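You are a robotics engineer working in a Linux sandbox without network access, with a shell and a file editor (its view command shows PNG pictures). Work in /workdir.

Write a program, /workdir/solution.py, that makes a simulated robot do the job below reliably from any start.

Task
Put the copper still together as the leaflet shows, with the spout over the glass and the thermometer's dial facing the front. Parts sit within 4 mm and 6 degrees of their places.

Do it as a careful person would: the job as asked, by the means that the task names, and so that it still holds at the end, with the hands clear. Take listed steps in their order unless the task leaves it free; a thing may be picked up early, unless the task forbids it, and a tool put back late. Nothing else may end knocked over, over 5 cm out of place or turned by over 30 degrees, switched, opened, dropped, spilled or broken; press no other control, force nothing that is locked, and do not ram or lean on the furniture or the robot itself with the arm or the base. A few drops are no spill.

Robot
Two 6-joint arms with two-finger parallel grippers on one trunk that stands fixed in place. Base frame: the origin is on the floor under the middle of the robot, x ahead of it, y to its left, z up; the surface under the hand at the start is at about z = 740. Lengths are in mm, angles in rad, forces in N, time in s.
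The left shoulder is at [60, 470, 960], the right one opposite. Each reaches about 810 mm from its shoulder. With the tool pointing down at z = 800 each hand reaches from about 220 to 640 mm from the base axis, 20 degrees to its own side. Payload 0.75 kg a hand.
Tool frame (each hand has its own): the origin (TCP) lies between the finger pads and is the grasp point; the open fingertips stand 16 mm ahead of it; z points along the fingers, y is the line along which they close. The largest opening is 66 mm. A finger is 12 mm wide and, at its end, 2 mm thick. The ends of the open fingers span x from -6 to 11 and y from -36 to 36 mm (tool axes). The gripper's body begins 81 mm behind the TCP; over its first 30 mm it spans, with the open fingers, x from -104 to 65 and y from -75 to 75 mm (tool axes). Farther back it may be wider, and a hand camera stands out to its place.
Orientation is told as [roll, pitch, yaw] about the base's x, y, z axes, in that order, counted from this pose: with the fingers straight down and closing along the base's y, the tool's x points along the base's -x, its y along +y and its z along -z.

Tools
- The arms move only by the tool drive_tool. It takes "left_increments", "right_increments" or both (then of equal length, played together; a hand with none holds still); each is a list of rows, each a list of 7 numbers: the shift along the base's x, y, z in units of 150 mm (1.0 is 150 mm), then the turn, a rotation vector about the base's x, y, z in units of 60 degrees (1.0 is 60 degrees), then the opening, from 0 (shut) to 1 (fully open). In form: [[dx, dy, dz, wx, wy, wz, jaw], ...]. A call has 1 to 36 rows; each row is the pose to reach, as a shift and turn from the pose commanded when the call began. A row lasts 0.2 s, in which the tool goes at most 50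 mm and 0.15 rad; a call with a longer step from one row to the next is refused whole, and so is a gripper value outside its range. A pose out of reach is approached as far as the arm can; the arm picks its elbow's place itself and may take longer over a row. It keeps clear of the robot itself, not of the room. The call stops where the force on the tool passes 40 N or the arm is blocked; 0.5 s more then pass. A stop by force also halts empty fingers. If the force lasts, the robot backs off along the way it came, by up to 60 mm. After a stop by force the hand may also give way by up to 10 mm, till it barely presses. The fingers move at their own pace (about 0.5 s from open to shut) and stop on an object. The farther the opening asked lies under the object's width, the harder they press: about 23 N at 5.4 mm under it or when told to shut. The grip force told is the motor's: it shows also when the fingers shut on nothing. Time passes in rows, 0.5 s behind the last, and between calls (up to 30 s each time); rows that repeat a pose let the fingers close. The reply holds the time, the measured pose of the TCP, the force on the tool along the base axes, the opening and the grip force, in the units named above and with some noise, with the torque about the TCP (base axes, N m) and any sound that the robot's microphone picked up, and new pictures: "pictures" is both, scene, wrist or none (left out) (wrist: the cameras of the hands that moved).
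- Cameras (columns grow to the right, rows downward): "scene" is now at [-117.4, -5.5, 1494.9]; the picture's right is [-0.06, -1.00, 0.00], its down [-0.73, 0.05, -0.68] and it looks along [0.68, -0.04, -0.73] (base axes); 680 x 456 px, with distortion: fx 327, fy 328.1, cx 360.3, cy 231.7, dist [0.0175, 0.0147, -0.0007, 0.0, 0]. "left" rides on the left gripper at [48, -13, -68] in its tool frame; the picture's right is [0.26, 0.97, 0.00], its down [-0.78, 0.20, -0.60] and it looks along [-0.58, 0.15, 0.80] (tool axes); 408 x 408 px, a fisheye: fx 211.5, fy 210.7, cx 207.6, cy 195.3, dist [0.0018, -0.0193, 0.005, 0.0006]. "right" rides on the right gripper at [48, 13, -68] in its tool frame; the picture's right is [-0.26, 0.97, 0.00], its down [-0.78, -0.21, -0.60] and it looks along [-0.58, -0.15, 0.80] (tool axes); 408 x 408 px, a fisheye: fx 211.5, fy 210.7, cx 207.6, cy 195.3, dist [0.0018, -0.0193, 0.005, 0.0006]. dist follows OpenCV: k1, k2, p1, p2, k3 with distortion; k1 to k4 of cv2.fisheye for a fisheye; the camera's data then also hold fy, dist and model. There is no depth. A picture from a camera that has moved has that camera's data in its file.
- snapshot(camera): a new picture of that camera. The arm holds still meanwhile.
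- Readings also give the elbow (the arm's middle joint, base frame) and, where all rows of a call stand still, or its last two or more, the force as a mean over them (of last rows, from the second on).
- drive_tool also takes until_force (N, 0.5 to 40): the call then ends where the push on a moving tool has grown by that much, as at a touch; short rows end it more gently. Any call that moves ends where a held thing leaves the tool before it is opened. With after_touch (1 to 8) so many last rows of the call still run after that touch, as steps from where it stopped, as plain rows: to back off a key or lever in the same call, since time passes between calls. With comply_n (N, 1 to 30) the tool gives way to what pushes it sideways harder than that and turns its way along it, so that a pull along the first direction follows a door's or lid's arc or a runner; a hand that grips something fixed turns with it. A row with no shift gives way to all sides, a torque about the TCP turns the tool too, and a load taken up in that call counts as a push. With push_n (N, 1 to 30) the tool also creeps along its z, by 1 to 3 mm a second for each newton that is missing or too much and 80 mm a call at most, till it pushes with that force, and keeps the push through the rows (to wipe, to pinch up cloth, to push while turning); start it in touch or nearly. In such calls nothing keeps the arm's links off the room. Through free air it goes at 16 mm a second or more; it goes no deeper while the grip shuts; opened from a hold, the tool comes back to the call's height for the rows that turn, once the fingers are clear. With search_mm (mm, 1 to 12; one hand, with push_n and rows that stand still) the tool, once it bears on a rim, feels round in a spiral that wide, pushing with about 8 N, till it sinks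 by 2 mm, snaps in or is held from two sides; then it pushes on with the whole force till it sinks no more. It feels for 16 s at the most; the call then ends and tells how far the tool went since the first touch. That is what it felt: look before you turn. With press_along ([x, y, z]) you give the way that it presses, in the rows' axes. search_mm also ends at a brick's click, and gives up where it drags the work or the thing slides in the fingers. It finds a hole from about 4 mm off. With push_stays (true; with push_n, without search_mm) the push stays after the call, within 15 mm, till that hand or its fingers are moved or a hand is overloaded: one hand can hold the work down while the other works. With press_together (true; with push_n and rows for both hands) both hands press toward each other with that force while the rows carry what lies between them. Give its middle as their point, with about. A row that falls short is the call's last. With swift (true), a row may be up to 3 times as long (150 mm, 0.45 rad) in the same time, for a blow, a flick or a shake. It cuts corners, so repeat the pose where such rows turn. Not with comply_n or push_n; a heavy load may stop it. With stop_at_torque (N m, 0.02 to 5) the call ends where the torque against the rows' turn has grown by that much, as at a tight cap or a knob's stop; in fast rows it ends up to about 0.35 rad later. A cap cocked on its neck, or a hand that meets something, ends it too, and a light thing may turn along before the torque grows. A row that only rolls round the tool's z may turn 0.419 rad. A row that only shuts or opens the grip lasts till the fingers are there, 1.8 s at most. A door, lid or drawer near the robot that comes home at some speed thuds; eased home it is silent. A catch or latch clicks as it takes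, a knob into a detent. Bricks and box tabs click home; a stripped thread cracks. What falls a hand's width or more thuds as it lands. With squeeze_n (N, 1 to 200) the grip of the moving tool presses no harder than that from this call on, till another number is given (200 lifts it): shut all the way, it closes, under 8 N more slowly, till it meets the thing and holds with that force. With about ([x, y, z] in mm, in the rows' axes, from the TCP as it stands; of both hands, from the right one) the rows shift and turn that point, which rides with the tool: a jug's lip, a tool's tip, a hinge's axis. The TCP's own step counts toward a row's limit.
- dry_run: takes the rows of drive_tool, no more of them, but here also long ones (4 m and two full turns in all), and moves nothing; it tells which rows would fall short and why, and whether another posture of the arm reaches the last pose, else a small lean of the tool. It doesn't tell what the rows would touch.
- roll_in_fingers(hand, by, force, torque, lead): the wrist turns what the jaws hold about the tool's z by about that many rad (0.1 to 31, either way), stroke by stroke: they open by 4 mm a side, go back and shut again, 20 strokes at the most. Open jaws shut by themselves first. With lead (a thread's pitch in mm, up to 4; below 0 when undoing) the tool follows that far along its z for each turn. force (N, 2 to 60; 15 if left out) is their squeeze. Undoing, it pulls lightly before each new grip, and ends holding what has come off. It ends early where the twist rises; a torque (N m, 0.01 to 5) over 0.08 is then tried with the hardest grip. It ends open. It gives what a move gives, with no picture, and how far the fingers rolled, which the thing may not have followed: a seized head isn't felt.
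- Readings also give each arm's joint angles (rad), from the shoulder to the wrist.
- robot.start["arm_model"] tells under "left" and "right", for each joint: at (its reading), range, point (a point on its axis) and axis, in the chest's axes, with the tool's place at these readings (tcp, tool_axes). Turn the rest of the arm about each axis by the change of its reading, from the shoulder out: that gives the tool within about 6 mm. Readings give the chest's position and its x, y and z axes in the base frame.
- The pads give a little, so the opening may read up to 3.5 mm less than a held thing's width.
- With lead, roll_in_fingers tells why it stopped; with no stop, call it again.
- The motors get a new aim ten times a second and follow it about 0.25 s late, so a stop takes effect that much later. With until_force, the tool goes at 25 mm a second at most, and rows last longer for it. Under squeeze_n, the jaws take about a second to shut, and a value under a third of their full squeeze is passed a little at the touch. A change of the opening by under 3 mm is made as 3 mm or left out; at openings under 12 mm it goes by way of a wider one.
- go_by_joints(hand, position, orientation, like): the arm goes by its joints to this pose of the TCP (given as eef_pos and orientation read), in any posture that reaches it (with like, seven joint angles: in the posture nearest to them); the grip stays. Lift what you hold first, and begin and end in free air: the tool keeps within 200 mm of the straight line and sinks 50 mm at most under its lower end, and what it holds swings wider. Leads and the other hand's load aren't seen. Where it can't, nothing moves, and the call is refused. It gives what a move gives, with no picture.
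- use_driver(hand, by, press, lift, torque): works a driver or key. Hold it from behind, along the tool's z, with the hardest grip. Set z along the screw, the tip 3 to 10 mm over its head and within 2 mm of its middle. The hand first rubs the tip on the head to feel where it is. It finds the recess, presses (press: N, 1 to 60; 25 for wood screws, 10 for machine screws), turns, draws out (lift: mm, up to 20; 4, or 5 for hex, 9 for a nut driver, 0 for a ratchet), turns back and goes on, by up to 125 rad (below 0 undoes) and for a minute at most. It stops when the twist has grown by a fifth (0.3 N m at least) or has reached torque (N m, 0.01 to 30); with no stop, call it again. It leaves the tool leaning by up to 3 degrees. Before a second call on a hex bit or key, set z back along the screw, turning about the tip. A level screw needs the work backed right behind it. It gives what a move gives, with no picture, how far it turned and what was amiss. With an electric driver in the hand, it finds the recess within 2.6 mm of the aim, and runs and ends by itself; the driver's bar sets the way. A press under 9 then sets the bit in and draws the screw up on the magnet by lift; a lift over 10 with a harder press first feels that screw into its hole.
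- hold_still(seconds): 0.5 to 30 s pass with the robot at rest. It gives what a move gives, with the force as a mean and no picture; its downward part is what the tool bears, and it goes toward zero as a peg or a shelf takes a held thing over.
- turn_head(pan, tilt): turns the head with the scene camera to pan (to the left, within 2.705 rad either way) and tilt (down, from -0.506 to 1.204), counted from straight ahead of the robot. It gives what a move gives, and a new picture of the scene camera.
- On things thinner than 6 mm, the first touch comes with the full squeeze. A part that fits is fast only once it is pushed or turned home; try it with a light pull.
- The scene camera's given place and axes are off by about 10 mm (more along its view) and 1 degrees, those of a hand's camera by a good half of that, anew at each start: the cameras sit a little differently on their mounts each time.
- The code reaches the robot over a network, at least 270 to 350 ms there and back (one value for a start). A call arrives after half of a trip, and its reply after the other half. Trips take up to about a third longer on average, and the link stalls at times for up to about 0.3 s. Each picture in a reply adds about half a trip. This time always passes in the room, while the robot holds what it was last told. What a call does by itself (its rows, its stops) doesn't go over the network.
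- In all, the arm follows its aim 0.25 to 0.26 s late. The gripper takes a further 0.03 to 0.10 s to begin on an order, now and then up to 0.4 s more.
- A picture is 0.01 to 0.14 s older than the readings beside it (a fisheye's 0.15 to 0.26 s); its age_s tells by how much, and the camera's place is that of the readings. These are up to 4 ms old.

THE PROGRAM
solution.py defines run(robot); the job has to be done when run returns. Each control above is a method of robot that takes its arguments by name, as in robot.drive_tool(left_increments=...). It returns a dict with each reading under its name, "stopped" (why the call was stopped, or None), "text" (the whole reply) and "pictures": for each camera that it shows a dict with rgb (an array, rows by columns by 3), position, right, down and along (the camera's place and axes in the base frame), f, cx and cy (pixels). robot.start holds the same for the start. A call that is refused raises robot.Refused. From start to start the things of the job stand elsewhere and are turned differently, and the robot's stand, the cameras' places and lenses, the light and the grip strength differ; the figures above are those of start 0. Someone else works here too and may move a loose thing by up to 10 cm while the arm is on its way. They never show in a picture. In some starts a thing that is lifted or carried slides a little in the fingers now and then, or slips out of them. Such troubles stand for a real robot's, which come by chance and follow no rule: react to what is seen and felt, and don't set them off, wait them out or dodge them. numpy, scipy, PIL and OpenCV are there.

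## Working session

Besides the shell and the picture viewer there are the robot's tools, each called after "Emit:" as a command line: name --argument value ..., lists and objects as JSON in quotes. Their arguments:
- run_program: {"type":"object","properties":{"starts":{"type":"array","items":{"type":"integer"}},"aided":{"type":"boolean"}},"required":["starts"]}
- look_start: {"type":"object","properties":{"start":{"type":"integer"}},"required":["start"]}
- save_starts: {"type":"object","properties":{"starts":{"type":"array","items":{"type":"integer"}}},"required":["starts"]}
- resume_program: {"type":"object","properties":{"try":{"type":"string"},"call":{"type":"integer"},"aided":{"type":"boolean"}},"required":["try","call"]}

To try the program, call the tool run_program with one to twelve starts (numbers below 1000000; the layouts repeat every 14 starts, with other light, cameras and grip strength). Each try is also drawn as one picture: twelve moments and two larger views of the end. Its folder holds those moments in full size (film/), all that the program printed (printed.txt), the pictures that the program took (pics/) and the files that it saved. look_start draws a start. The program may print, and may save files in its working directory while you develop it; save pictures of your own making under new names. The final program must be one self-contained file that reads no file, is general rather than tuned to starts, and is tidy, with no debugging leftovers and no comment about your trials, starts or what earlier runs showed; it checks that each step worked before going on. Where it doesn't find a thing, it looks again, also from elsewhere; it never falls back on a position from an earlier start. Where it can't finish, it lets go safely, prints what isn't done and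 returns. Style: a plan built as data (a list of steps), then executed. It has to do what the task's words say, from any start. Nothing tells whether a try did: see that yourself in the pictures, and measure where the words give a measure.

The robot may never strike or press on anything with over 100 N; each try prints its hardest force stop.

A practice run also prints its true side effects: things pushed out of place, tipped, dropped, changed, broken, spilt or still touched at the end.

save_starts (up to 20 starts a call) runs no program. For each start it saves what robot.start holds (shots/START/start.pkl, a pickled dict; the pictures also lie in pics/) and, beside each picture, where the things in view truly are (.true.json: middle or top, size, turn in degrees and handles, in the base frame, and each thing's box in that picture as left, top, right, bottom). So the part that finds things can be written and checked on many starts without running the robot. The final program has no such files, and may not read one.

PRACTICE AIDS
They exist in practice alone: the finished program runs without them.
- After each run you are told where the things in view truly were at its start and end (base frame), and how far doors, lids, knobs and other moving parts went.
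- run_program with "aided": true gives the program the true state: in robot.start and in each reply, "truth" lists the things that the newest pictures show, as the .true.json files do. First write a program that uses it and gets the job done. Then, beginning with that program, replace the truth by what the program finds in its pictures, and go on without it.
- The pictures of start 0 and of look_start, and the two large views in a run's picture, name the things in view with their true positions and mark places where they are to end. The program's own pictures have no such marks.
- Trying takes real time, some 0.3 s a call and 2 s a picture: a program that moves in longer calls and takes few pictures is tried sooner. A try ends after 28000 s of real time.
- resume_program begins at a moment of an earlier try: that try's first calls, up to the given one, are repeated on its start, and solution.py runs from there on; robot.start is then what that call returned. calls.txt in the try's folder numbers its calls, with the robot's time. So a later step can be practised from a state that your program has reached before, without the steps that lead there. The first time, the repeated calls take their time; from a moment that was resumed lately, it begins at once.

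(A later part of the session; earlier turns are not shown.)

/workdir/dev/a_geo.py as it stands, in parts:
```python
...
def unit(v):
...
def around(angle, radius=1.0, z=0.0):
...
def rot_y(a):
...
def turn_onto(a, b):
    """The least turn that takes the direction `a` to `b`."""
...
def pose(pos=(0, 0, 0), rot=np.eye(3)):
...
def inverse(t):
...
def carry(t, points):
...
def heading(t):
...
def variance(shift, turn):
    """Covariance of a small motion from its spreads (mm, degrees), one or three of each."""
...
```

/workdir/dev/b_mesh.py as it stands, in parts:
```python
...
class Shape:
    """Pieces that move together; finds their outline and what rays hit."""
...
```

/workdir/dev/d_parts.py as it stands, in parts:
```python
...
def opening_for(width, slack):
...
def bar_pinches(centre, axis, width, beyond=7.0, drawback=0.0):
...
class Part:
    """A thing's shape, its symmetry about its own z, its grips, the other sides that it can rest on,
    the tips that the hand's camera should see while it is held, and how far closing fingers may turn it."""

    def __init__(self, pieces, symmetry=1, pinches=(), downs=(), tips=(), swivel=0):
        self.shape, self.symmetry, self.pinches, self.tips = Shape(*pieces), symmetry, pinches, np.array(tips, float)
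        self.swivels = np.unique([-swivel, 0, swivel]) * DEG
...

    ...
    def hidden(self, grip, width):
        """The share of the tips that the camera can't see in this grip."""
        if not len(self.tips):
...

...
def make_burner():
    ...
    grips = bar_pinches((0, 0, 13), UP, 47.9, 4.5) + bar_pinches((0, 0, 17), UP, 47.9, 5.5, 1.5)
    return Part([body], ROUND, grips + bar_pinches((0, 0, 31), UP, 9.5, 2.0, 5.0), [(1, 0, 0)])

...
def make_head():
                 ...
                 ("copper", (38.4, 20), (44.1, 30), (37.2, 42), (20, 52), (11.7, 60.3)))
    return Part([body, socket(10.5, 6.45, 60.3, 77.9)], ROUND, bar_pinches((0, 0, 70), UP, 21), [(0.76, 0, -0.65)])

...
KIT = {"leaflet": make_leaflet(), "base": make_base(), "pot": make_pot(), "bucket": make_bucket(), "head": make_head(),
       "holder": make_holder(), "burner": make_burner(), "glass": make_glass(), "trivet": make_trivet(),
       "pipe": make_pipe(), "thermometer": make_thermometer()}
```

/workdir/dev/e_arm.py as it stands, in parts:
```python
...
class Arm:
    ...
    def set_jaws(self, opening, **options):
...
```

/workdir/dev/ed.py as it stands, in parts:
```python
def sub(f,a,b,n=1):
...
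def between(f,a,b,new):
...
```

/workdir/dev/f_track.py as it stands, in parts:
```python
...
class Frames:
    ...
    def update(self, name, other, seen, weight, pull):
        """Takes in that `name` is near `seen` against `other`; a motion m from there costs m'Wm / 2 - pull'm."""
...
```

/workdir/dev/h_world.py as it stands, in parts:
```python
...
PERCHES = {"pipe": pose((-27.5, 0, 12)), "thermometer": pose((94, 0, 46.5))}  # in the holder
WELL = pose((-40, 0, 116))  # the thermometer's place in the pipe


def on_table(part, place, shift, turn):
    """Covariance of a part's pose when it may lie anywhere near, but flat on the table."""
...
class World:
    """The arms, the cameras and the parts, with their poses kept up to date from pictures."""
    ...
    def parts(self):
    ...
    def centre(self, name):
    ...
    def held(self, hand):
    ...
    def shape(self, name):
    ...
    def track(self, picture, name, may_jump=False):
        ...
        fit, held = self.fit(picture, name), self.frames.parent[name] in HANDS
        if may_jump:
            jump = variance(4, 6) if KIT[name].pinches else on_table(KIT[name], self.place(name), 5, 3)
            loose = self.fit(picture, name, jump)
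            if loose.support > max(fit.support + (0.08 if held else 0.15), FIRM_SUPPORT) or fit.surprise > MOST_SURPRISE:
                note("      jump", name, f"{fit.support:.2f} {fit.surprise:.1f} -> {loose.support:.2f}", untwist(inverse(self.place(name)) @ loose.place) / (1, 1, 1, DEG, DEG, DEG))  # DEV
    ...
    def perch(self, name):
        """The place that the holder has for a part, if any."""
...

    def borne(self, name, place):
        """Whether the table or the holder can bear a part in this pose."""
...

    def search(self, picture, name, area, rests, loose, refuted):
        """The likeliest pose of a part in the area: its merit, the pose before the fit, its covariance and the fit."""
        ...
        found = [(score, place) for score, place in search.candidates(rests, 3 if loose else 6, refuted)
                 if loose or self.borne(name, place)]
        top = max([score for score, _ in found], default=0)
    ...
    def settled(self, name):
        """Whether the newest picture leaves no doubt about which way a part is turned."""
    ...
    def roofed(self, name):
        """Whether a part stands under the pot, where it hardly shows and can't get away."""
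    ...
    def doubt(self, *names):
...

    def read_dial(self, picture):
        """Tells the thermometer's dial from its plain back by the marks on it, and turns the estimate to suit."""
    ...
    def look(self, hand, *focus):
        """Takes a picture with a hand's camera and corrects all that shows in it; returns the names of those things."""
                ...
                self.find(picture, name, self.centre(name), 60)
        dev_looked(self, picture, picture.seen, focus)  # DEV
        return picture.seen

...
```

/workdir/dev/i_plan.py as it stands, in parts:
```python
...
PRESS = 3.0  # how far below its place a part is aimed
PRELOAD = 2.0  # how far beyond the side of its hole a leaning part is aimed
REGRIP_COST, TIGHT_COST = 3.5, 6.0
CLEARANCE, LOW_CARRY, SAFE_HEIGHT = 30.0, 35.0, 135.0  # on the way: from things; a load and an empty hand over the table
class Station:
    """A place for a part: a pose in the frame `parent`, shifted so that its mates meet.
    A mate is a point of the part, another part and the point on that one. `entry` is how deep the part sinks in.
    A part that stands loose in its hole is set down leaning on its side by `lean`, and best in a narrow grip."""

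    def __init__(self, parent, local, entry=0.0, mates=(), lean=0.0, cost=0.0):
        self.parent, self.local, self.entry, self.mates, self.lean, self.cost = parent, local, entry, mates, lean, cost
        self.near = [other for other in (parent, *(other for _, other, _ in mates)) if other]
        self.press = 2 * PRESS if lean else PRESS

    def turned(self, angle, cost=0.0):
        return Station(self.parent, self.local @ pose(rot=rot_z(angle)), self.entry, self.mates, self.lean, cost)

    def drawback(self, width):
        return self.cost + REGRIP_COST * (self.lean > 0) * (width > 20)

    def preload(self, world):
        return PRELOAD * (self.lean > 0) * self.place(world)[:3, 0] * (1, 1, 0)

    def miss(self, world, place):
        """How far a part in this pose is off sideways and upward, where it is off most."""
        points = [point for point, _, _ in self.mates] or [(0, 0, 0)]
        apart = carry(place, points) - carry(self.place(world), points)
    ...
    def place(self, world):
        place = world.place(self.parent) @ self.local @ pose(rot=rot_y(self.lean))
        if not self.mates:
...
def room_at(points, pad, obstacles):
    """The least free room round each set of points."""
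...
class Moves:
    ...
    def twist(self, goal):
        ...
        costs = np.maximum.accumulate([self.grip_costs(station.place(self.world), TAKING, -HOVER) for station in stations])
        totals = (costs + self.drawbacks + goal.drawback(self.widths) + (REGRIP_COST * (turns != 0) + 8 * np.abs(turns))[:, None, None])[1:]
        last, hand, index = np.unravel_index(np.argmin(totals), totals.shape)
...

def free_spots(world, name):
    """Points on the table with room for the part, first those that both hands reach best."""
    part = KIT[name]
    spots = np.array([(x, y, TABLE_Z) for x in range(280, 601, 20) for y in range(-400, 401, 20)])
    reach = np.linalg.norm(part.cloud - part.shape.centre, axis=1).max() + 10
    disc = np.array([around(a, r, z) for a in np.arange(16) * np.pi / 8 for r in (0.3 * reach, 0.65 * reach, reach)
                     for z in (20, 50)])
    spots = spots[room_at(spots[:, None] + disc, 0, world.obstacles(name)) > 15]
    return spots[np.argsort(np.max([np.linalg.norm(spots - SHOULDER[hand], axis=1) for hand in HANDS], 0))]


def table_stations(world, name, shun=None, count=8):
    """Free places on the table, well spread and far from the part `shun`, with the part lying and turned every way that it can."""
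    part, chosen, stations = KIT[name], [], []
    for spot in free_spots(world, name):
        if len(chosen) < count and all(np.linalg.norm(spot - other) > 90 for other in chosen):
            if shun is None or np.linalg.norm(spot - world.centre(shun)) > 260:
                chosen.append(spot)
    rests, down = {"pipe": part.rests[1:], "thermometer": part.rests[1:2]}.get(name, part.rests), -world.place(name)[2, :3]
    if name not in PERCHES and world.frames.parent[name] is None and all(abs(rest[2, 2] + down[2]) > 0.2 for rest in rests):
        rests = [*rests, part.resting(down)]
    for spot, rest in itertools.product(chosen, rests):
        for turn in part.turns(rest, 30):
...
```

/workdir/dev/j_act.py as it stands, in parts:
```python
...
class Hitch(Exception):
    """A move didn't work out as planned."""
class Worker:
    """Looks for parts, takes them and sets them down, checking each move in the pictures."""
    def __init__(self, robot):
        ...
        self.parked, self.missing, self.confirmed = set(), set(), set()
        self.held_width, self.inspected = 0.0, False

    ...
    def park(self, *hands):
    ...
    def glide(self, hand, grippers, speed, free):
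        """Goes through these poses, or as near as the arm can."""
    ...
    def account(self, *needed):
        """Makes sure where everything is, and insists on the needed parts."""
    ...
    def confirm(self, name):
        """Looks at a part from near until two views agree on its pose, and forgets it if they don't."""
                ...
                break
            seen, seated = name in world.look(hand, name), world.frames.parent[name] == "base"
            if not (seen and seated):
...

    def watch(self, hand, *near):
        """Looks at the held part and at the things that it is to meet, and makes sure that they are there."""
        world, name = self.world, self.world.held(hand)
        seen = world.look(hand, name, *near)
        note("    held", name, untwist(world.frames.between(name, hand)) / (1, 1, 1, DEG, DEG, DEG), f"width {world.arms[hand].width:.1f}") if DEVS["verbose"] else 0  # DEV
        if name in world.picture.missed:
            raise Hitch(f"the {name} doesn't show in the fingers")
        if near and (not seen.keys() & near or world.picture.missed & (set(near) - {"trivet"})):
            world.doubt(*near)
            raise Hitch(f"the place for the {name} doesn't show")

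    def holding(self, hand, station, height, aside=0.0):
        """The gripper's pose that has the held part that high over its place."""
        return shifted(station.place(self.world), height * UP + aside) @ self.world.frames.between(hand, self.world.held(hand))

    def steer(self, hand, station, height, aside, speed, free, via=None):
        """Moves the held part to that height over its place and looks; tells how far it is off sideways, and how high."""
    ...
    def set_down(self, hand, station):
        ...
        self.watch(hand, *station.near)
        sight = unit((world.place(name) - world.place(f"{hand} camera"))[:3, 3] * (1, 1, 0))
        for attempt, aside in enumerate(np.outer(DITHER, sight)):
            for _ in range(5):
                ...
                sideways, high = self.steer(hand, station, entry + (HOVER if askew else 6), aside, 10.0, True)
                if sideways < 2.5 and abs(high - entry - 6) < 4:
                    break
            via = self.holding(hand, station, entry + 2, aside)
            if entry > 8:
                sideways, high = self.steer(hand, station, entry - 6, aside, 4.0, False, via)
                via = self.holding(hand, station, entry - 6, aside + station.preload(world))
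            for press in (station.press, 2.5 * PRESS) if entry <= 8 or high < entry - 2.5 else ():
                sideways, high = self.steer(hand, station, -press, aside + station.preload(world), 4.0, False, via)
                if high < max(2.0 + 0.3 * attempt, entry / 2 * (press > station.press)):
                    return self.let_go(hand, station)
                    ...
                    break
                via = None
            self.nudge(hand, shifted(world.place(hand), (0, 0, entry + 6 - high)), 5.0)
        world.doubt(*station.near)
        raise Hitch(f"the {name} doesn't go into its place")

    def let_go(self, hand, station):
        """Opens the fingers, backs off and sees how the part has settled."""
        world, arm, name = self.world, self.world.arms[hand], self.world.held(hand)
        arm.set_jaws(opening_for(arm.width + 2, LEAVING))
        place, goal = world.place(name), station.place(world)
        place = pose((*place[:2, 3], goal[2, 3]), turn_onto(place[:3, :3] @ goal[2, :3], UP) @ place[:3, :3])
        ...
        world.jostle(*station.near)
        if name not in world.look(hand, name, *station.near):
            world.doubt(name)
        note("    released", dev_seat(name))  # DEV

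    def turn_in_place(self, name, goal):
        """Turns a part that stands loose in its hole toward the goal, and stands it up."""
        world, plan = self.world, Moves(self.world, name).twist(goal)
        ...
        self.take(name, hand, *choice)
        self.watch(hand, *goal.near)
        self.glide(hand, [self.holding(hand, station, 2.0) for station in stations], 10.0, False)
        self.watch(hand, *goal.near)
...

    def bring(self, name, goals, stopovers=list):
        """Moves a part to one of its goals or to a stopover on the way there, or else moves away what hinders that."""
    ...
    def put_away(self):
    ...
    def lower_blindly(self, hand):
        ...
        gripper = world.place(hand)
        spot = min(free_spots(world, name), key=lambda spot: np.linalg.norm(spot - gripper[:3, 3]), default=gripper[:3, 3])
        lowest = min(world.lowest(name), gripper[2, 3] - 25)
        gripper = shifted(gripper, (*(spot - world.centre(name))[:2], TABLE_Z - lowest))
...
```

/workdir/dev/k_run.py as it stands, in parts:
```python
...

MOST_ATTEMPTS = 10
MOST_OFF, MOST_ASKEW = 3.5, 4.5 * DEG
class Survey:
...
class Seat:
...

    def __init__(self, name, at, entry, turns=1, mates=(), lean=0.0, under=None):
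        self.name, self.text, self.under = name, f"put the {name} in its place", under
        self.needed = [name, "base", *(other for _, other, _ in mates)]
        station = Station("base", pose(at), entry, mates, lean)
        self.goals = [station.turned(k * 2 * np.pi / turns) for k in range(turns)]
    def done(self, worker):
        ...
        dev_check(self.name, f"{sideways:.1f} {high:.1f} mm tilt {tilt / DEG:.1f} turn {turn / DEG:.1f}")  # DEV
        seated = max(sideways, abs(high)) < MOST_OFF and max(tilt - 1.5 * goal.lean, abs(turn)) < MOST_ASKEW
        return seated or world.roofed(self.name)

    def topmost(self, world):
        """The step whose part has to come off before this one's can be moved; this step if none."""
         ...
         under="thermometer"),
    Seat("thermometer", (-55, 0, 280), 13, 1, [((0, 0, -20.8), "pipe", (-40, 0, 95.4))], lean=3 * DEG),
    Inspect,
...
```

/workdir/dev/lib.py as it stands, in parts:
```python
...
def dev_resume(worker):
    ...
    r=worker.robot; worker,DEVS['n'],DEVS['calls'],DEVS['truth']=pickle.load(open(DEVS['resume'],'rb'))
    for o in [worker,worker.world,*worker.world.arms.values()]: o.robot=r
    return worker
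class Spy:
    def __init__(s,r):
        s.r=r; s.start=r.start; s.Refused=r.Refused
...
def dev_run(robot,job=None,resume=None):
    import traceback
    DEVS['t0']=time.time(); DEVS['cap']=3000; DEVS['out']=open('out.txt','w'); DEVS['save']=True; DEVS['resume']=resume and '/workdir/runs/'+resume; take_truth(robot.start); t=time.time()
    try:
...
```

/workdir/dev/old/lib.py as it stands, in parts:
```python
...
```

```bash
cd /workdir/dev; cat > /tmp/e1.py <<'EOF'
from ed import *
# burner neck
sub('d_parts.py','bar_pinches((0, 0, 31), UP, 9.5, 2.0, 5.0)','bar_pinches((0, 0, 31), UP, 12.0, 2.0, 5.0)')
# what the camera should see under the head
sub('d_parts.py','''bar_pinches((0, 0, 70), UP, 21), [(0.76, 0, -0.65)])''','''bar_pinches((0, 0, 70), UP, 21), [(0.76, 0, -0.65)],
                [around(a, 60, -45) for a in np.arange(0, 360, 30) * DEG])''')
sub('d_parts.py',"the tips that the hand's camera should see while it is held","the points on or under it that the hand's camera should see while it is held")
sub('d_parts.py','downs=(), tips=(), swivel=0):\n        self.shape, self.symmetry, self.pinches, self.tips = Shape(*pieces), symmetry, pinches, np.array(tips, float)','downs=(), marks=(), swivel=0):\n        self.shape, self.symmetry, self.pinches, self.marks = Shape(*pieces), symmetry, pinches, np.array(marks, float)')
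sub('d_parts.py','self.tips','self.marks',0)
sub('d_parts.py','The share of the tips','The share of the marks')
# jumps
between('h_world.py','        if may_jump:\n','            if loose.support >','''        if may_jump and (held or fit.support < 0.55 or fit.surprise > MOST_SURPRISE):
            jump = variance(4, 6) if KIT[name].pinches else on_table(KIT[name], self.place(name), 5, 3)
            loose = self.fit(picture, name, jump)
''')
between('h_world.py','    def borne(self','    def search(self','''    def stacked(self, name):
        """Whether a part sits on the base, or is the base with parts on it."""
        return any(self.frames.parent[other] == "base" for other in (self.parts() if name == "base" else [name]))

    def possible(self, name, place):
        """Whether the table or the holder can bear a part in this pose; a laden base isn't turned round."""
        if name == "base" and self.stacked(name):
            return gap(place, self.place(name))[1] < 90 * DEG
        if self.perch(name) is None:
            return True
        if carry(place, KIT[name].cloud)[:, 2].min() > TABLE_Z + 6:
            return np.linalg.norm((self.perch(name) - place)[:2, 3]) < 22
        return np.any(np.abs(carry(inverse(self.place("holder")), place[:3, 3]))[:2] > (117, 32))

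''')
sub('h_world.py','self.borne(name, place)','self.possible(name, place)')
sub('h_world.py','''    def read_dial(self, picture):''','''    def pin_stem(self):
        """Takes in that the thermometer's stem stands in the well."""
        place, middle = self.frames.between("thermometer", "pipe"), np.array([0, 0, -27.0])
        off = (carry(place, middle) - WELL[:3, 3])[:2]
        rows = (place[:3, :3] @ np.c_[np.eye(3), np.cross(np.eye(3), middle).T])[:2]
        self.frames.update("thermometer", "pipe", place, rows.T @ rows / STEM_PLAY ** 2, -rows.T @ off / STEM_PLAY ** 2)

    def read_dial(self, picture):''')
sub('h_world.py','''WELL = pose((-40, 0, 116))  # the thermometer's place in the pipe
''','''WELL, STEM_PLAY = pose((-40, 0, 116)), 0.35  # the thermometer's place in the pipe, and how far its stem strays there
''')
sub('j_act.py','seen, seated = name in world.look(hand, name), world.frames.parent[name] == "base"','seen, seated = name in world.look(hand, name), world.stacked(name)')
# watching
between('j_act.py','    def watch(self','    def holding(self','''    def watch(self, hand, *near):
        """Looks at the held part and at the things that it is to meet, and makes sure that it is still held."""
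        world, name = self.world, self.world.held(hand)
        world.look(hand, name, *near)
        if name in world.picture.missed:
            raise Hitch(f"the {name} doesn't show in the fingers")

    def awaits(self, station):
        """Whether the newest picture shows a part's place where it is expected."""
        world, picture = self.world, self.world.picture
        shown = any(name in KIT and (name in station.near or world.frames.parent[name] in station.near) for name in picture.seen)
        return not station.near or shown and not picture.missed & (set(station.near) - {"trivet"})

''')
sub('j_act.py','''        sight = unit((world.place(name) - world.place(f"{hand} camera"))[:3, 3] * (1, 1, 0))
''','''        sight, shown = unit((world.place(name) - world.place(f"{hand} camera"))[:3, 3] * (1, 1, 0)), self.awaits(station)
''')
sub('j_act.py','''                if sideways < 2.5 and abs(high - entry - 6) < 4:
                    break
''','''                shown = shown or self.awaits(station)
                if not shown or sideways < 2.5 and abs(high - entry - 6) < 4:
                    break
            if not shown:
                break
''')
sub('j_act.py','''                via = self.holding(hand, station, entry - 6, aside + station.preload(world))
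            for press in (station.press, 2.5 * PRESS) if entry <= 8 or high < entry - 2.5 else ():
                sideways, high = self.steer(hand, station, -press, aside + station.preload(world), 4.0, False, via)
                if high < max(2.0 + 0.3 * attempt, entry / 2 * (press > station.press)):''','''                via = None
            for press in (PRESS, 2.5 * PRESS) if entry <= 8 or high < entry - 2.5 else ():
                sideways, high = self.steer(hand, station, -press, aside, 4.0, False, via)
                if high < max(2.0 + 0.3 * attempt, entry / 2 * (press > PRESS)):''')
sub('j_act.py','''    def let_go(self, hand, station):
        """Opens the fingers, backs off and sees how the part has settled."""
        world, arm, name = self.world, self.world.arms[hand], self.world.held(hand)
''','''    def ease(self, hand, station):
        """Brings a part that is loose in its hole to hang in the middle of it, so that nothing tips it when it is let go."""
        self.world.pin_stem()
        for attempt in range(12):
            sideways, high = self.steer(hand, station, HANG, self.world.place(station.parent)[:3, 0] * BIAS, 4.0, False)
            note(f"    ease {sideways:.2f} {high:.1f}")  # DEV
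            if sideways < 0.35 + 0.04 * attempt and abs(high - HANG) < HANG:
                break

    def let_go(self, hand, station):
        """Opens the fingers, backs off and sees how the part has settled."""
        world, arm, name = self.world, self.world.arms[hand], self.world.held(hand)
        if station.lean:
            self.ease(hand, station)
''')
sub('j_act.py','''        if name not in world.look(hand, name, *station.near):
            world.doubt(name)''','''        if name not in world.look(hand, name, *station.near) or station.lean:
            world.doubt(name)''')
between('j_act.py','''        self.watch(hand, *goal.near)
        self.glide(''','    def bring(self','''        self.twists += 1
        self.watch(hand, *goal.near)
        world.pin_stem()
        self.glide(hand, [self.holding(hand, station, HANG) for station in stations], 10.0, False)
        self.watch(hand, *goal.near)
        self.let_go(hand, stations[-1])

''')
sub('j_act.py','self.held_width, self.inspected = 0.0, False','self.held_width, self.twists, self.inspected = 0.0, 0, False')
sub('i_plan.py','PRELOAD = 2.0  # how far beyond the side of its hole a leaning part is aimed\n','HANG, BIAS = 1.5, 0.4  # how high over its place, and how far toward the side that it leans to, a loose part is let go\n')
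sub('i_plan.py','        self.press = 2 * PRESS if lean else PRESS\n','')
between('i_plan.py','    def preload(self','    def miss(self','')
sub('i_plan.py','totals = (costs + self.drawbacks + goal.drawback','totals = (costs + self.drawbacks + 3 * self.blind + goal.drawback')
between('i_plan.py','def free_spots(','    rests, down =','''def free_spots(world, name):
    """Points on the table with room for the part, and how cramped a hand is over each."""
    part, obstacles = KIT[name], world.obstacles(name)
    spots = np.array([(x, y, TABLE_Z) for x in range(280, 601, 20) for y in range(-480, 481, 20)])
    reach, ring = np.linalg.norm(part.cloud - part.shape.centre, axis=1).max() + 10, np.arange(16) * np.pi / 8
    disc = np.array([around(a, share * reach, z) for a in ring for share in (0.3, 0.65, 1) for z in (20, 50)])
    spots = spots[room_at(spots[:, None] + disc, 0, obstacles) > 15]
    cone = np.array([around(a, radius, z) for a in ring for radius, z in ((50, 40), (60, 110), (120, 110), (140, 200))])
    return spots, FAR - room_at(spots[:, None] + cone, 0, obstacles)


def table_stations(world, name, shun=None):
    """Free places on the table for both hands and for each, far from the part `shun`, with the part turned every way."""
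    part, chosen, stations = KIT[name], [], []
    spots, cramp = free_spots(world, name)
    left, right = (np.maximum(np.linalg.norm(spots - SHOULDER[hand], axis=1), 470) for hand in HANDS)
    for far in (left, right, *[np.maximum(left, right)] * 5, left, right):
        fit = [spot for spot in spots[np.argsort(far + (3 if len(chosen) % 2 else 1.5) * cramp)]
               if all(np.linalg.norm(spot - other) > 85 for other in chosen)
               and (shun is None or np.linalg.norm(spot - world.centre(shun)) > 260)]
        chosen += fit[:1]
''')
sub('j_act.py','''        spot = min(free_spots(world, name), key=lambda spot: np.linalg.norm(spot - gripper[:3, 3]), default=gripper[:3, 3])
''','''        spots, cramp = free_spots(world, name)
        spot = spots[np.argmin(np.linalg.norm(spots - gripper[:3, 3], axis=1) + 3 * cramp)]
''')
between('k_run.py','        seated = max(sideways','    def topmost','''        if goal.lean:
            patience, apart = max(worker.twists - 2, 0), np.hypot(*(world.frames.between(self.name, "pipe") - WELL)[:2, 3])
            dev_check("lean", f"apart {apart:.2f}")  # DEV
            return max(sideways, abs(high)) < MOST_OFF and apart < 2.0 + 0.4 * patience and abs(turn) < (3 + 0.4 * patience) * DEG
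        return max(sideways, abs(high)) < MOST_OFF and max(tilt, abs(turn)) < MOST_ASKEW or world.roofed(self.name)

''')
sub('k_run.py','lean=3 * DEG','lean=1.5 * DEG')
sub('k_run.py','MOST_ATTEMPTS = 10','MOST_ATTEMPTS = 16')
sub('lib.py','''    for o in [worker,worker.world,*worker.world.arms.values()]: o.robot=r
    return worker''','''    for o in [worker,worker.world,*worker.world.arms.values()]: o.robot=r
    for k,v in Worker(r).__dict__.items(): worker.__dict__.setdefault(k,v)
    for k,v in World(r).__dict__.items(): worker.world.__dict__.setdefault(k,v)
    return worker''')
EOF
PYTHONPATH=. python /tmp/e1.py && python t42.py 2>&1 | head -8; cat t38.py | head -40
```

```text
thermo [ 673.  -302.2  745.6] well [ 374.   -67.5 1020.1] -58.63178640167675 holder [ 599.7 -248.1  740.3]
start min [3.1 1.6 3.1] finite 153 direct min [0.5 0.3]
values [12.5 12.5 12.5 12.5 12.5 12.5 12.5 12.5 12.5 12.5] 108 [array([460. , 468.7]), array([ 340. , -471.3]), array([280. ,  68.7]), array([580. ,   8.7]), array([480. ,   8.7]), array([340. , 208.7]), array([540. ,  88.7]), array([440. , 368.7]), array([ 340. , -351.3])]
onward [0.5 0.3]
1 704 33.4 [inf 1.8 3.5] 15.02147113478333 0.8785389194520095
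1 746 33.4 [3.2 1.8 3.9] 15.021509849365051 0.8785389194520095
1 566 33.4 [3.5 1.9 3.5] 15.021471134794446 1.0841556778080377
1 745 33.4 [3.2 1.7 3.7] 15.305017356698757 0.8785389194520095
# offline feasibility of all steps in all layouts, from true poses
from lib import *
import sys,json
class R:
    def __init__(s,k): s.start=pickle.load(open(f'../shots/{k}/start.pkl','rb'))
def layout(k):
    T={}
    for f in glob.glob(f'../shots/{k}/pics/*.true.json'):
        d=json.load(open(f)); d=d if isinstance(d,list) else d.get('things',d)
        for t in d: T[t['name']]=t
    for r in sorted(glob.glob('../runs/01[4-9]_*')+glob.glob('../runs/02*')):
        if int(r.split('start')[1])%14==k:
            for f in sorted(glob.glob(r+'/w00[1-9].pkl')):
                for t in pickle.load(open(f,'rb'))['truth'].values(): T.setdefault(t['name'],t)
    return T
def world(k):
    w=World(R(k)); T=layout(k)
    for t in T.values():
        if t['name'] in NAMES: n,P=true_pose(t)
        elif 'leaflet' in t['name']: n='leaflet'; P=pose((*t['centre'][:2],TABLE_Z),rot_z((t['yaw']+90)*DEG))@pose((-62,0,0))
        else: continue
        w.frames.put(n,None,P,variance(1,1)); w.trust[n]=SURE
    if 'holder' not in w.trust: w.frames.put('holder',None,w.place('pipe')@inverse(PERCHES['pipe']),variance(1,1)); w.trust['holder']=SURE
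    return w
if __name__=='__main__':
  DEVS['out']=open('/dev/null','w')
  import lib,io
  for k in map(int,sys.argv[1:]):
    w=world(k); line=[]; t=time.time()
    for s in PLAN[1:-1]:
        if s.name not in w.trust: line.append(s.name+' ?'); continue
        DEVS['out']=io.StringIO(); g=s.goals[0]; m=Moves(w,s.name,s.goals+[g.turned(a,REGRIP_COST+abs(a)) for a in np.arange(-150,181,30)*DEG if g.lean and a],lambda:table_stations(w,s.name)); c=m.first_grip(); o=DEVS['out'].getvalue().split()
        if c is None: line.append('BLOCKER '+str(m.blocker()))
        line.append(f"{s.name[:4]} {o[2][0]} {o[4]}"+('' if o[4]==o[6][:-1] else '*')+f" w{float(o[8]):.0f} t{o[-1]}")
        w.frames.put(s.name,'base',s.goals[0].local,variance(1,1))
    print(k,'|'.join(line),f'{time.time()-t:.0f}s',flush=True)
```

```bash
cd /workdir/dev; sed -i 's/for y in range(-480, 481, 20)/for y in range(-440, 441, 20)/' i_plan.py; cat > job3.py <<'EOF'
import lib
from lib import *
def job(robot):
    wk=dev_resume(Worker(robot)); DEVS['worker']=wk; w=wk.world; g=PLAN[-2].goals[0]; t0=time.time()
    sets=[(1.5,.4,1.5),(0.01,0,1.5),(2.5,.5,1.5)]
    for k in range(60):
        if time.time()-t0>1300: break
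        lean,lib.BIAS,lib.HANG=sets[k%3]; goal=Station(g.parent,g.local,g.entry,g.mates,lean*DEG)
        try:
            wk.turn_in_place('thermometer',goal); a=offs(w); ok=wk.confirm('thermometer')
            note('EXP',sets[k%3],dev_seat('thermometer'),'est',a,ok and offs(w),'bucket',dev_seat('bucket').split('yaw')[1])
            if not ok: wk.account('thermometer')
        except Hitch as h: note('HITCH',h); break
def offs(w):
    T=inverse(w.place('pipe')@WELL)@w.place('thermometer'); return f"{T[:3,3]} {np.hypot(*T[:2,3]):.1f} yaw {heading(w.frames.between('thermometer','base'))/DEG:.1f}"
EOF
cat > /workdir/solution.py <<'EOF'
import sys
sys.path.insert(0,'/workdir/dev')
import lib,job3
def run(robot):
    lib.dev_run(robot,job=job3.job,resume='019_start59/c293.pkl')
EOF
```

```text
(no output)
```

Emit:
resume_program --try "019_start59" --call 293 --aided true

```text
start 59: the program ran to its end; ended at 1331 s after 346 calls; force stops 0; side effects: none; picture: runs/020_start59/film.png
truly, at the start (base frame, mm): still base middle [481.0, 89.0, 779.0], turned 161.0 degrees; spirit burner middle [552.0, 271.0, 758.0], turned -162.0 degrees; iron trivet middle [581.0, 391.0, 769.0], turned 95.0 degrees; copper pot middle [315.0, 359.0, 784.0], turned -61.0 degrees; onion head middle [756.0, 501.0, 779.0], turned 84.0 degrees; tasting glass middle [500.0, -302.0, 764.0], turned -58.0 degrees; cooling bucket middle [457.0, -133.0, 792.0], turned 96.0 degrees; swan neck pipe middle [613.0, -203.0, 799.0], turned -93.0 degrees; dial thermometer middle [597.0, -479.0, 753.0], turned 87.0 degrees
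truly, at the end (base frame, mm): still base middle [481.0, 89.0, 779.0], turned 161.0 degrees; spirit burner middle [563.0, 61.0, 774.0], turned 180.0 degrees; iron trivet middle [561.0, 57.0, 777.0], turned 161.0 degrees; copper pot middle [562.0, 61.0, 842.0], turned 161.0 degrees; onion head middle [562.0, 61.0, 913.0], turned 33.0 degrees; tasting glass middle [357.0, 132.0, 780.0], turned 180.0 degrees; cooling bucket middle [410.0, 114.0, 864.0], turned 160.0 degrees; swan neck pipe middle [495.0, 83.0, 951.0], turned 161.0 degrees; dial thermometer middle [533.0, 71.0, 1011.0], turned 158.0 degrees; still leaflet middle [812.0, 26.0, 873.0], turned -94.0 degrees; pipe holder middle [612.0, -230.0, 770.0], turned -93.0 degrees
```

```bash
cd /workdir/runs/020_start59; grep -E "^(EXP|HITCH|END|Trace|[A-Za-z]*Error|  File)" out.txt | cut -c1-190
```

```text
EXP (1.5, 0.4, 1.5) true [-54.1   0.4 280. ] yaw 2 tilt 0 est [ 0.7 -0.4  0.3] 0.9 yaw 1.4 [-0.1 -0.2 -0.3] 0.2 yaw 2.5 bucket  -1 tilt 0
EXP (0.01, 0, 1.5) true [-53.1  -2.4 280. ] yaw 2 tilt 6 est [ 1.  -1.2  0.1] 1.6 yaw -1.2 [ 1.7 -1.  -0.3] 2.0 yaw -1.5 bucket  -1 tilt 0
EXP (2.5, 0.5, 1.5) true [-54.1   0.4 280. ] yaw 2 tilt 6 est [ 1.9  0.6 -0.2] 2.0 yaw -0.6 [ 1.5  1.8 -1. ] 2.3 yaw -0.1 bucket  -1 tilt 0
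EXP (1.5, 0.4, 1.5) true [-52.8  -0.2 280. ] yaw 1 tilt 6 est [ 2.5  0.1 -0. ] 2.5 yaw -0.2 [ 2.7  1.  -0.1] 2.9 yaw 1.6 bucket  -1 tilt 0
EXP (0.01, 0, 1.5) true [-54.1   0.4 280. ] yaw 1 tilt 4 est [ 1.5  0.3 -0. ] 1.5 yaw -0.2 [ 1.6  1.2 -0.2] 2.0 yaw 0.5 bucket  -1 tilt 0
EXP (2.5, 0.5, 1.5) true [-52.5  -1.2 280. ] yaw 1 tilt 6 est [ 2.6 -0.5  0. ] 2.6 yaw 0.4 [ 2.8 -0.  -0.1] 2.8 yaw -1.5 bucket  -1 tilt 0
EXP (1.5, 0.4, 1.5) true [-56.3   0.7 280. ] yaw 1 tilt 0 est [1.6 0.8 0.1] 1.8 yaw 1.2 [ 0.4  0.3 -0.1] 0.5 yaw 2.2 bucket  -1 tilt 0
EXP (0.01, 0, 1.5) true [-57.2   0.4 280. ] yaw 0 tilt 6 est [-0.7  0.8  0.3] 1.0 yaw -0.2 [-2.7  0.3  0.1] 2.7 yaw 1.3 bucket  -1 tilt 0
EXP (2.5, 0.5, 1.5) true [-55.    0.1 280. ] yaw -3 tilt 0 est [ 0.3 -0.3  0.2] 0.5 yaw -0.1 [ 0.1 -0.5 -0.4] 0.5 yaw 0.7 bucket  -1 tilt 0
HITCH the thermometer has moved
END clock 1330.0 real 1052 cpu 57
```

```bash
cd /workdir/runs/020_start59; grep -E "^(EXP|    to |    closed|    released)" out.txt | sed -E 's/^    to [0-9.]+ \[[^]]*\] off/ /; s/yaw [-0-9]+ //; s/^EXP (\([^)]*\)).*/== \1/; s/true \[[^]]*\]//' | cut -c1-90 | head -90; tail -12 out.txt | cut -c1-200
```

```text
    closed: width 10.9 of 11.4, grip off [ 0.1 -0.   1.2  0.2  0.2  0.2]
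  [-0.3 -0.7  2. ] [6.0, -7.4, 1.4]  tilt 1
  [0.3 0.4 1.3] [6.7, -7.5, 1.4]  tilt 1
  [0.5 0.4 1.8] [9.0, -9.6, 3.4]  tilt 1
  [ 0.2 -0.5  2.5] [9.2, -8.7, 2.8]  tilt 1
  [ 0.1 -0.4  2.3] [10.0, -8.5, 2.5]  tilt 1
  [0.2 0.2 2.3] [9.1, -9.4, 2.3]  tilt 1
  [0.4 0.1 2.7] [8.0, -6.6, 0.9]  tilt 1
  [ 0.3 -0.   3.3] [6.5, -6.0, 0.0]  tilt 1
  [-0.2  0.1  1.9] [8.0, -9.1, 3.9]  tilt 1
    released  tilt 0
== (1.5, 0.4, 1.5)
    closed: width 10.9 of 11.4, grip off [-0.7 -0.   0.6  0.5 -0.6 -0.3]
  [0.8 0.  1.3] [9.5, -9.4, 2.6]  tilt 0
  [ 0.9 -0.1  1.3] [9.0, -10.2, 2.7]  tilt 0
  [0.6 0.2 0.6] [8.9, -10.0, 3.1]  tilt 0
  [0.9 0.1 1.1] [8.9, -9.7, 1.7]  tilt 1
  [0.6 0.2 1. ] [5.2, -5.0, -0.4]  tilt 1
  [0.6 0.1 1.6] [6.0, -7.8, 0.8]  tilt 1
  [0.5 0.1 0.9] [8.3, -8.8, 2.5]  tilt 1
    released  tilt 6
== (0.01, 0, 1.5)
    closed: width 10.9 of 11.4, grip off [-0.1 -0.   1.5  0.  -0.1  0.1]
  [-1.1  0.2  1.1] [-8.7, 8.6, -4.6]  tilt 5
  [-1.1 -0.5  8.3] [5.8, -5.2, 2.6]  tilt 6
  [-0.8  0.5  9.1] [8.2, -8.1, 4.0]  tilt 6
  [-0.9  0.3  0.8] [-0.8, 0.9, 0.9]  tilt 5
  [-0.7  0.9  1.1] [-8.4, 8.3, -4.0]  tilt 5
  [ 0.2 -0.1  0.4] [-0.7, 0.2, 1.5]  tilt 6
  [-1.8  0.2  0. ] [-7.8, 7.0, -4.3]  tilt 5
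  [-1.3  0.4  1.7] [-8.4, 7.3, -3.4]  tilt 5
  [-0.1 -0.3  4. ] [9.6, -10.2, 4.1]  tilt 6
  [-0.4  0.1  1.4] [11.0, -11.0, 3.5]  tilt 5
    released  tilt 6
== (2.5, 0.5, 1.5)
    closed: width 10.9 of 11.4, grip off [-1.2  0.  -0.7 -0.1 -0.2 -0.1]
  [-1.2  0.9  0.3] [-7.0, 6.6, -2.4]  tilt 5
  [0.3 0.9 0.5] [-5.5, 5.6, -2.5]  tilt 5
  [0.2 0.7 0.7] [3.3, -3.8, -1.7]  tilt 5
  [-0.1  1.   1.4] [0.1, 0.4, -3.4]  tilt 5
  [-0.3  0.1  2.5] [6.3, -7.7, 1.7]  tilt 5
    released  tilt 6
== (1.5, 0.4, 1.5)
    closed: width 10.9 of 11.4, grip off [-0.5 -0.  -0.4  0.3  0.   0.4]
  [-0.3 -0.3  3.5] [9.6, -10.0, 3.5]  tilt 3
  [0.2 0.8 2.8] [7.7, -8.3, 2.0]  tilt 3
  [-0.5 -0.1  5.5] [6.0, -6.5, 2.6]  tilt 3
  [-0.2  0.5  8.3] [1.3, -1.5, -1.3]  tilt 3
  [ 0.1 -0.3  1.5] [2.0, -2.1, 3.2]  tilt 3
    released  tilt 4
== (0.01, 0, 1.5)
    closed: width 10.9 of 11.4, grip off [2.4 0.  3.  0.1 0.3 0.4]
  [-0.3 -0.2  2.8] [8.8, -9.0, 2.6]  tilt 4
  [-0.8  0.5  2.6] [6.1, -6.3, -1.0]  tilt 4
  [-0.5  0.6  3.3] [6.4, -5.8, 1.4]  tilt 4
  [0.2 0.3 0.3] [-3.2, 2.7, -0.2]  tilt 4
  [0.3 0.4 0.5] [-6.9, 5.2, -2.6]  tilt 4
  [-0.2  0.5  1.1] [7.5, -9.2, 1.3]  tilt 4
    released  tilt 6
== (2.5, 0.5, 1.5)
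    closed: width 10.9 of 11.4, grip off [-1.1  0.  -0.3  0.6 -0.5 -0.8]
  [-0.8  0.7 -0.5] [-7.0, 7.9, -3.2]  tilt 4
  [-0.4  0.1  2.7] [4.1, -6.0, 0.8]  tilt 5
    released  tilt 0
== (1.5, 0.4, 1.5)
    closed: width 10.9 of 11.4, grip off [-0.6  0.  -0.4  0.2  0.5 -0.1]
  [-0.1 -0.4  2.7] [-9.6, 7.6, -3.0]  tilt 5
  [0.1 0.2 1.8] [-8.5, 7.6, -3.7]  tilt 6
    released  tilt 6
== (0.01, 0, 1.5)
    closed: width 10.9 of 11.4, grip off [-1.3  0.   0.2  0.4 -0.3 -0.4]
  [0.  0.5 2.7] [7.0, -6.5, 1.4]  tilt 4
  [-0.4  0.2  3.5] [3.1, -2.9, 0.7]  tilt 4
  [-0.4  0.2  4.1] [5.7, -5.2, 1.1]  tilt 4
  [0.3 0.2 4.5] [8.1, -7.5, 1.9]  tilt 4
  [0.2 0.2 5.6] [8.0, -7.0, 1.7]  tilt 4
  [0.9 0.2 1.1] [-0.1, 0.5, 5.2]  tilt 4
  [0.7 0.2 1.1] [-1.6, 2.5, 1.1]  tilt 4
  [0.3 0.2 2.5] [9.9, -7.6, 1.6]  tilt 4
  [0.  0.3 3.1] [6.1, -5.4, 0.9]  tilt 3
  [0.3 0.4 2.5] [8.9, -8.1, 1.3]  tilt 3
  [0.4 0.4 2.8] [8.2, -7.3, 1.6]  tilt 3
  [0.5 0.4 3.2] [7.4, -6.8, 1.8]  tilt 3
    released  tilt 0
== (2.5, 0.5, 1.5)
  plan twist thermometer: left cost 0.5 width 11.4 from 1 to 0
   #264 c633 l left 0.85/0.4 pipe 0.56/0.6 base 0.95/0.2 pot 0.67/0.4 hold 0.93/0.2 head 0.83/0.1 ther 0.59/1.1 thermometer [-2.9  5.4  0.1] yaw 4.0 tilt 2.7/0
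    approach 28: off 48.8 mm 0.2 deg [ -2.1  -0.2 -48.7]
      jump thermometer 0.31 0.9 -> 0.64 [ 0.1  0.4 -0.4  0.4  0.  -0.1]
   #265 c635 l left 0.84/0.3 pipe 0.73/1.1 base 0.97/0.2 pot 0.71/0.2 hold 0.94/0.2 ther 0.64/0.2 head 0.78/0.1 thermometer [-3.1  5.  -0.3] yaw 3.9 tilt 2.9/0
    approach 0: off 30.2 mm 0.6 deg [ -0.2  -0.8 -30.2]
   #266 c637 l left 0.83/0.4 pipe 0.76/0.8 pot 0.71/0.1~ base 0.96/0.2 hold 0.94/0.4 ther 0.58/1.4 head 0.76/0.4 thermometer [-2.6  4.4 -0.8] yaw 5.1 tilt 4.3/0
    approach 0: off 2.3 mm 4.7 deg [0.9 2.  0.9]
      jump thermometer 0.36 1.1 -> 0.57 [-1.9  1.9 -2.3 -5.7 -0.  -2.6]
   #267 c639 l left 0.79/0.4 pipe 0.83/0.8 pot 0.75/0.2~ base 0.90/0.3 ther 0.57/1.3 hold 0.91/0.3 head 0.82/0.2 thermometer [-0.9  3.  -2.9] yaw 2.6 tilt 9.5/0
HITCH the thermometer has moved
END clock 1330.0 real 1052 cpu 57
```

```bash
cd /workdir/dev; cat > /tmp/e2.py <<'EOF'
from ed import *
between('h_world.py','    def pin_stem(self','    def read_dial(self','''    def pin_stem(self):
        """Turns the estimate of a thermometer that stands in the well about its middle, till the stem is in the well too."""
        if not (self.trust.get("thermometer") and self.trust.get("pipe")):
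            return
        middle, foot = carry(self.frames.between("thermometer", "pipe"), (0, 0, 0)), carry(WELL, (0, 0, -29))
        turn = turn_onto(UP, -carry(self.frames.between("pipe", "thermometer"), foot))
        if np.abs(middle - WELL[:3, 3]).max() < 5 and turn[2, 2] > np.cos(14 * DEG):
            self.frames.own["thermometer"] = self.frames.own["thermometer"] @ pose(rot=turn)

''')
sub('h_world.py',"WELL, STEM_PLAY = pose((-40, 0, 116)), 0.35  # the thermometer's place in the pipe, and how far its stem strays there","WELL = pose((-40, 0, 116))  # the thermometer's place in the pipe")
sub('h_world.py','''        dev_looked(self, picture, picture.seen, focus)  # DEV
''','''        self.pin_stem()
        dev_looked(self, picture, picture.seen, focus)  # DEV
''')
between('j_act.py','    def ease(self','    def let_go(self','''    def ease(self, hand, station):
        """Stands a part that is loose in its hole upright on its foot, so that nothing tips it when it is let go."""
        if SOFT:  # DEV
            self.world.arms[hand].set_jaws(0, squeeze_n=SOFT)  # DEV
        for attempt in range(8):
            sideways, high = self.steer(hand, station, -REST, 0.0, 4.0, False)
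            note(f"    ease {sideways:.2f} {high:.1f}", dev_seat("thermometer"))  # DEV
            if sideways < 0.6 + 0.1 * attempt and high < 0.8 + 0.2 * attempt:
                break

''')
sub('j_act.py','''        arm.set_jaws(opening_for(arm.width + 2, LEAVING))
''','''        arm.set_jaws(opening_for(arm.width + 2, TAKING if station.loose else LEAVING))
        note("    opened", dev_seat(name))  # DEV
''')
sub('j_act.py','''        note("    released", dev_seat(name))  # DEV
''','''        note("    released", dev_seat(name))  # DEV
        if SOFT and station.loose:  # DEV
            arm.set_jaws(arm.opening, squeeze_n=200)  # DEV
''')
sub('j_act.py','        world.pin_stem()\n        self.glide(hand, [self.holding(hand, station, HANG)','        self.glide(hand, [self.holding(hand, station, 1.0)')
sub('j_act.py','station.lean','station.loose',0)
sub('i_plan.py','HANG, BIAS = 1.5, 0.4  # how high over its place, and how far toward the side that it leans to, a loose part is let go\n','REST = 1.0  # the same for a loose part that is about to be let go\nSOFT = 0  # DEV\n')
sub('i_plan.py','A part that stands loose in its hole is set down leaning on its side by `lean`, and best in a narrow grip.','A part that stands `loose` in its hole is best set down in a narrow grip.')
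sub('i_plan.py','lean=0.0, cost=0.0','loose=False, cost=0.0')
sub('i_plan.py','self.mates, self.lean, self.cost = parent, local, entry, mates, lean, cost','self.mates, self.loose, self.cost = parent, local, entry, mates, loose, cost')
sub('i_plan.py','self.mates, self.lean, cost)','self.mates, self.loose, cost)')
sub('i_plan.py','(self.lean > 0) * (width > 20)','self.loose * (width > 20)')
sub('i_plan.py',' @ self.local @ pose(rot=rot_y(self.lean))',' @ self.local')
sub('i_plan.py','points = [point for point, _, _ in self.mates] or [(0, 0, 0)]','points = [point for point, _, _ in self.mates] + [(0, 0, 0)] * (self.loose or not self.mates)')
sub('k_run.py','lean=0.0, under','loose=False, under')
sub('k_run.py','mates, lean)','mates, loose)')
sub('k_run.py','goal.lean','goal.loose',0)
sub('k_run.py','lean=1.5 * DEG','loose=True')
sub('k_run.py','apart < 2.0 + 0.4 * patience','apart < 1.8 + 0.4 * patience')
sub('t38.py','g.lean','g.loose')
EOF
PYTHONPATH=. python /tmp/e2.py; grep -n "lean" [a-z]_*.py | grep -v "def pinches\|lean \* y\|side, lean\|arctan2\|np.cos(lean\|waist, lean" | cut -c1-140
cat > job3.py <<'EOF'
import lib
from lib import *
def job(robot):
    lib.run(robot); wk=DEVS['worker']; w=wk.world; DEVS['final']=True; ok=[s.done(wk) for s in PLAN]; DEVS['final']=False
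    note('RUN DONE',all(ok),'clock',DEVS['clock'],'real',round(time.time()-DEVS['t0']))
    if not all(ok): return
    g=PLAN[-2].goals[0]; sets=[(1,0),(1,3),(3,3),(-1,0)]; o=int(os.getcwd().split('start')[1])
    for k in range(o,o+8):
        if time.time()-DEVS['t0']>2500: break
        lib.REST,lib.SOFT=sets[k%4]
        try:
            wk.turn_in_place('thermometer',g); a=offs(w); ok=wk.confirm('thermometer')
            note('EXP',sets[k%4],dev_seat('thermometer'),'est',a,ok and offs(w),'bucket',dev_seat('bucket').split('yaw')[1])
            if not ok: wk.account('thermometer')
        except Hitch as h: note('HITCH',h); break
    wk.put_away(); wk.park(*HANDS)
def offs(w):
    T=inverse(w.place('pipe')@WELL)@w.place('thermometer'); return f"{T[:2,3]} {np.hypot(*T[:2,3]):.1f} yaw {heading(w.frames.between('thermometer','base'))/DEG:.1f}"
EOF
cat > /workdir/solution.py <<'EOF'
import sys
sys.path.insert(0,'/workdir/dev')
import lib,job3
def run(robot):
    lib.dev_run(robot,job=job3.job)
EOF
sed -i "s/DEVS\['cap'\]=3000/DEVS['cap']=3300/" lib.py; python - <<'EOF'
from lib import *
import sys
DEVS['out']=sys.stdout
for n in (264,265,266,267):
    w,p=restore(f'../runs/020_start59/w{n}.pkl'); w.look(p.eye.split()[0],'thermometer')
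EOF
python t38.py 4 12 9
```

```text
d_parts.py:41:    """Grips that close along `closing`, lean by every angle to `axis` and reach that far beyond `centre`."""
d_parts.py:107:        """The part on the table with every side down, as it may lean on something after a fall."""
j_act.py:86:            for x, y, lean in ((360, 130, 10), (500, 250, 25), (400, 400, 0)):
k_run.py:41:            dev_check("lean", f"apart {apart:.2f}")  # DEV
   #0 c0 l left 0.85/0.4 pipe 0.56/0.6 base 0.95/0.2 pot 0.67/0.4 hold 0.93/0.2 head 0.83/0.1 ther 0.59/1.1 thermometer [-3.1  5.8  0.1] yaw 4.0 tilt 1.1/0
      jump thermometer 0.31 0.9 -> 0.64 [ 0.1  0.4 -0.4  0.4  0.  -0.1]
   #0 c0 l left 0.84/0.3 pipe 0.73/1.1 base 0.97/0.2 pot 0.71/0.2 hold 0.94/0.2 ther 0.64/0.2 head 0.78/0.1 thermometer [-3.2  5.6 -0.3] yaw 3.9 tilt 2.2/0
   #0 c0 l left 0.83/0.4 pipe 0.76/0.8 pot 0.71/0.1~ base 0.96/0.2 hold 0.94/0.4 ther 0.58/1.4 head 0.76/0.4 thermometer [-3.   4.7 -0.8] yaw 5.4 tilt 4.7/0
      jump thermometer 0.36 1.1 -> 0.57 [-1.9  1.9 -2.3 -5.7 -0.  -2.6]
   #0 c0 l left 0.79/0.4 pipe 0.83/0.8 pot 0.75/0.2~ base 0.90/0.3 ther 0.57/1.3 hold 0.91/0.3 head 0.82/0.2 thermometer [-2.1  3.3 -2.8] yaw 3.9 tilt 10.6/0
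4 burn l 8.9 w12 t48|triv l 0.8 w4 t24|pot l 1.2 w53 t32|head l 3.8 w21 t40|glas r 0.0 w39 t0|buck r 0.1 w21 t8|pipe r 4.8 w12 t41|ther r 15.6 w33 t12 49s
12 burn l 0.9 w48 t8|triv l 0.0 w4 t0|pot l 0.1 w53 t8|head l 1.5 w21 t16|glas r 0.0 w39 t0|buck r 0.8 w21 t32|pipe r 1.2 w13 t16|ther r 16.6* w33 t12 34s
9 burn l 1.7 w48 t24|triv l 0.1 w4 t8|pot l 0.5 w53 t24|head l 2.2 w21 t24|glas r 0.0 w39 t0|buck r 0.1 w21 t8|pipe r 3.0 w12 t38|ther r 8.3 w33 t40 28s
```

```bash
cd /workdir/dev; python zo.py 020_59 thermometer 32mm 263 264 265 266 267 240; grep -n "#26[23] \|#240 " ../runs/020_start59/out.txt | cut -c1-200
```

```text
325:   #240 c578 r righ 0.90/0.3 pipe 0.86/0.6 pot 0.86/0.5 head 0.83/0.2 ther 0.70/0.6 buck 0.86/0.3~ thermometer [-1.1  5.8  0.3] yaw 1.8 tilt 0.7/6
385:   #262 c626 l left 0.85/0.5 pipe 0.82/1.4 pot 0.76/0.3 base 0.96/0.2 hold 0.82/0.4 head 0.82/0.3 ther 0.67/2.1 thermometer [-2.2  4.9 -0.5] yaw 3.8 tilt 2.7/0
388:   #263 c629 r righ 0.92/0.3 pipe 0.93/0.7 head 0.79/0.2 pot 0.80/0.5 ther 0.75/1.9 thermometer [-2.8  5.6  0.1] yaw 4.0 tilt 2.8/0
```

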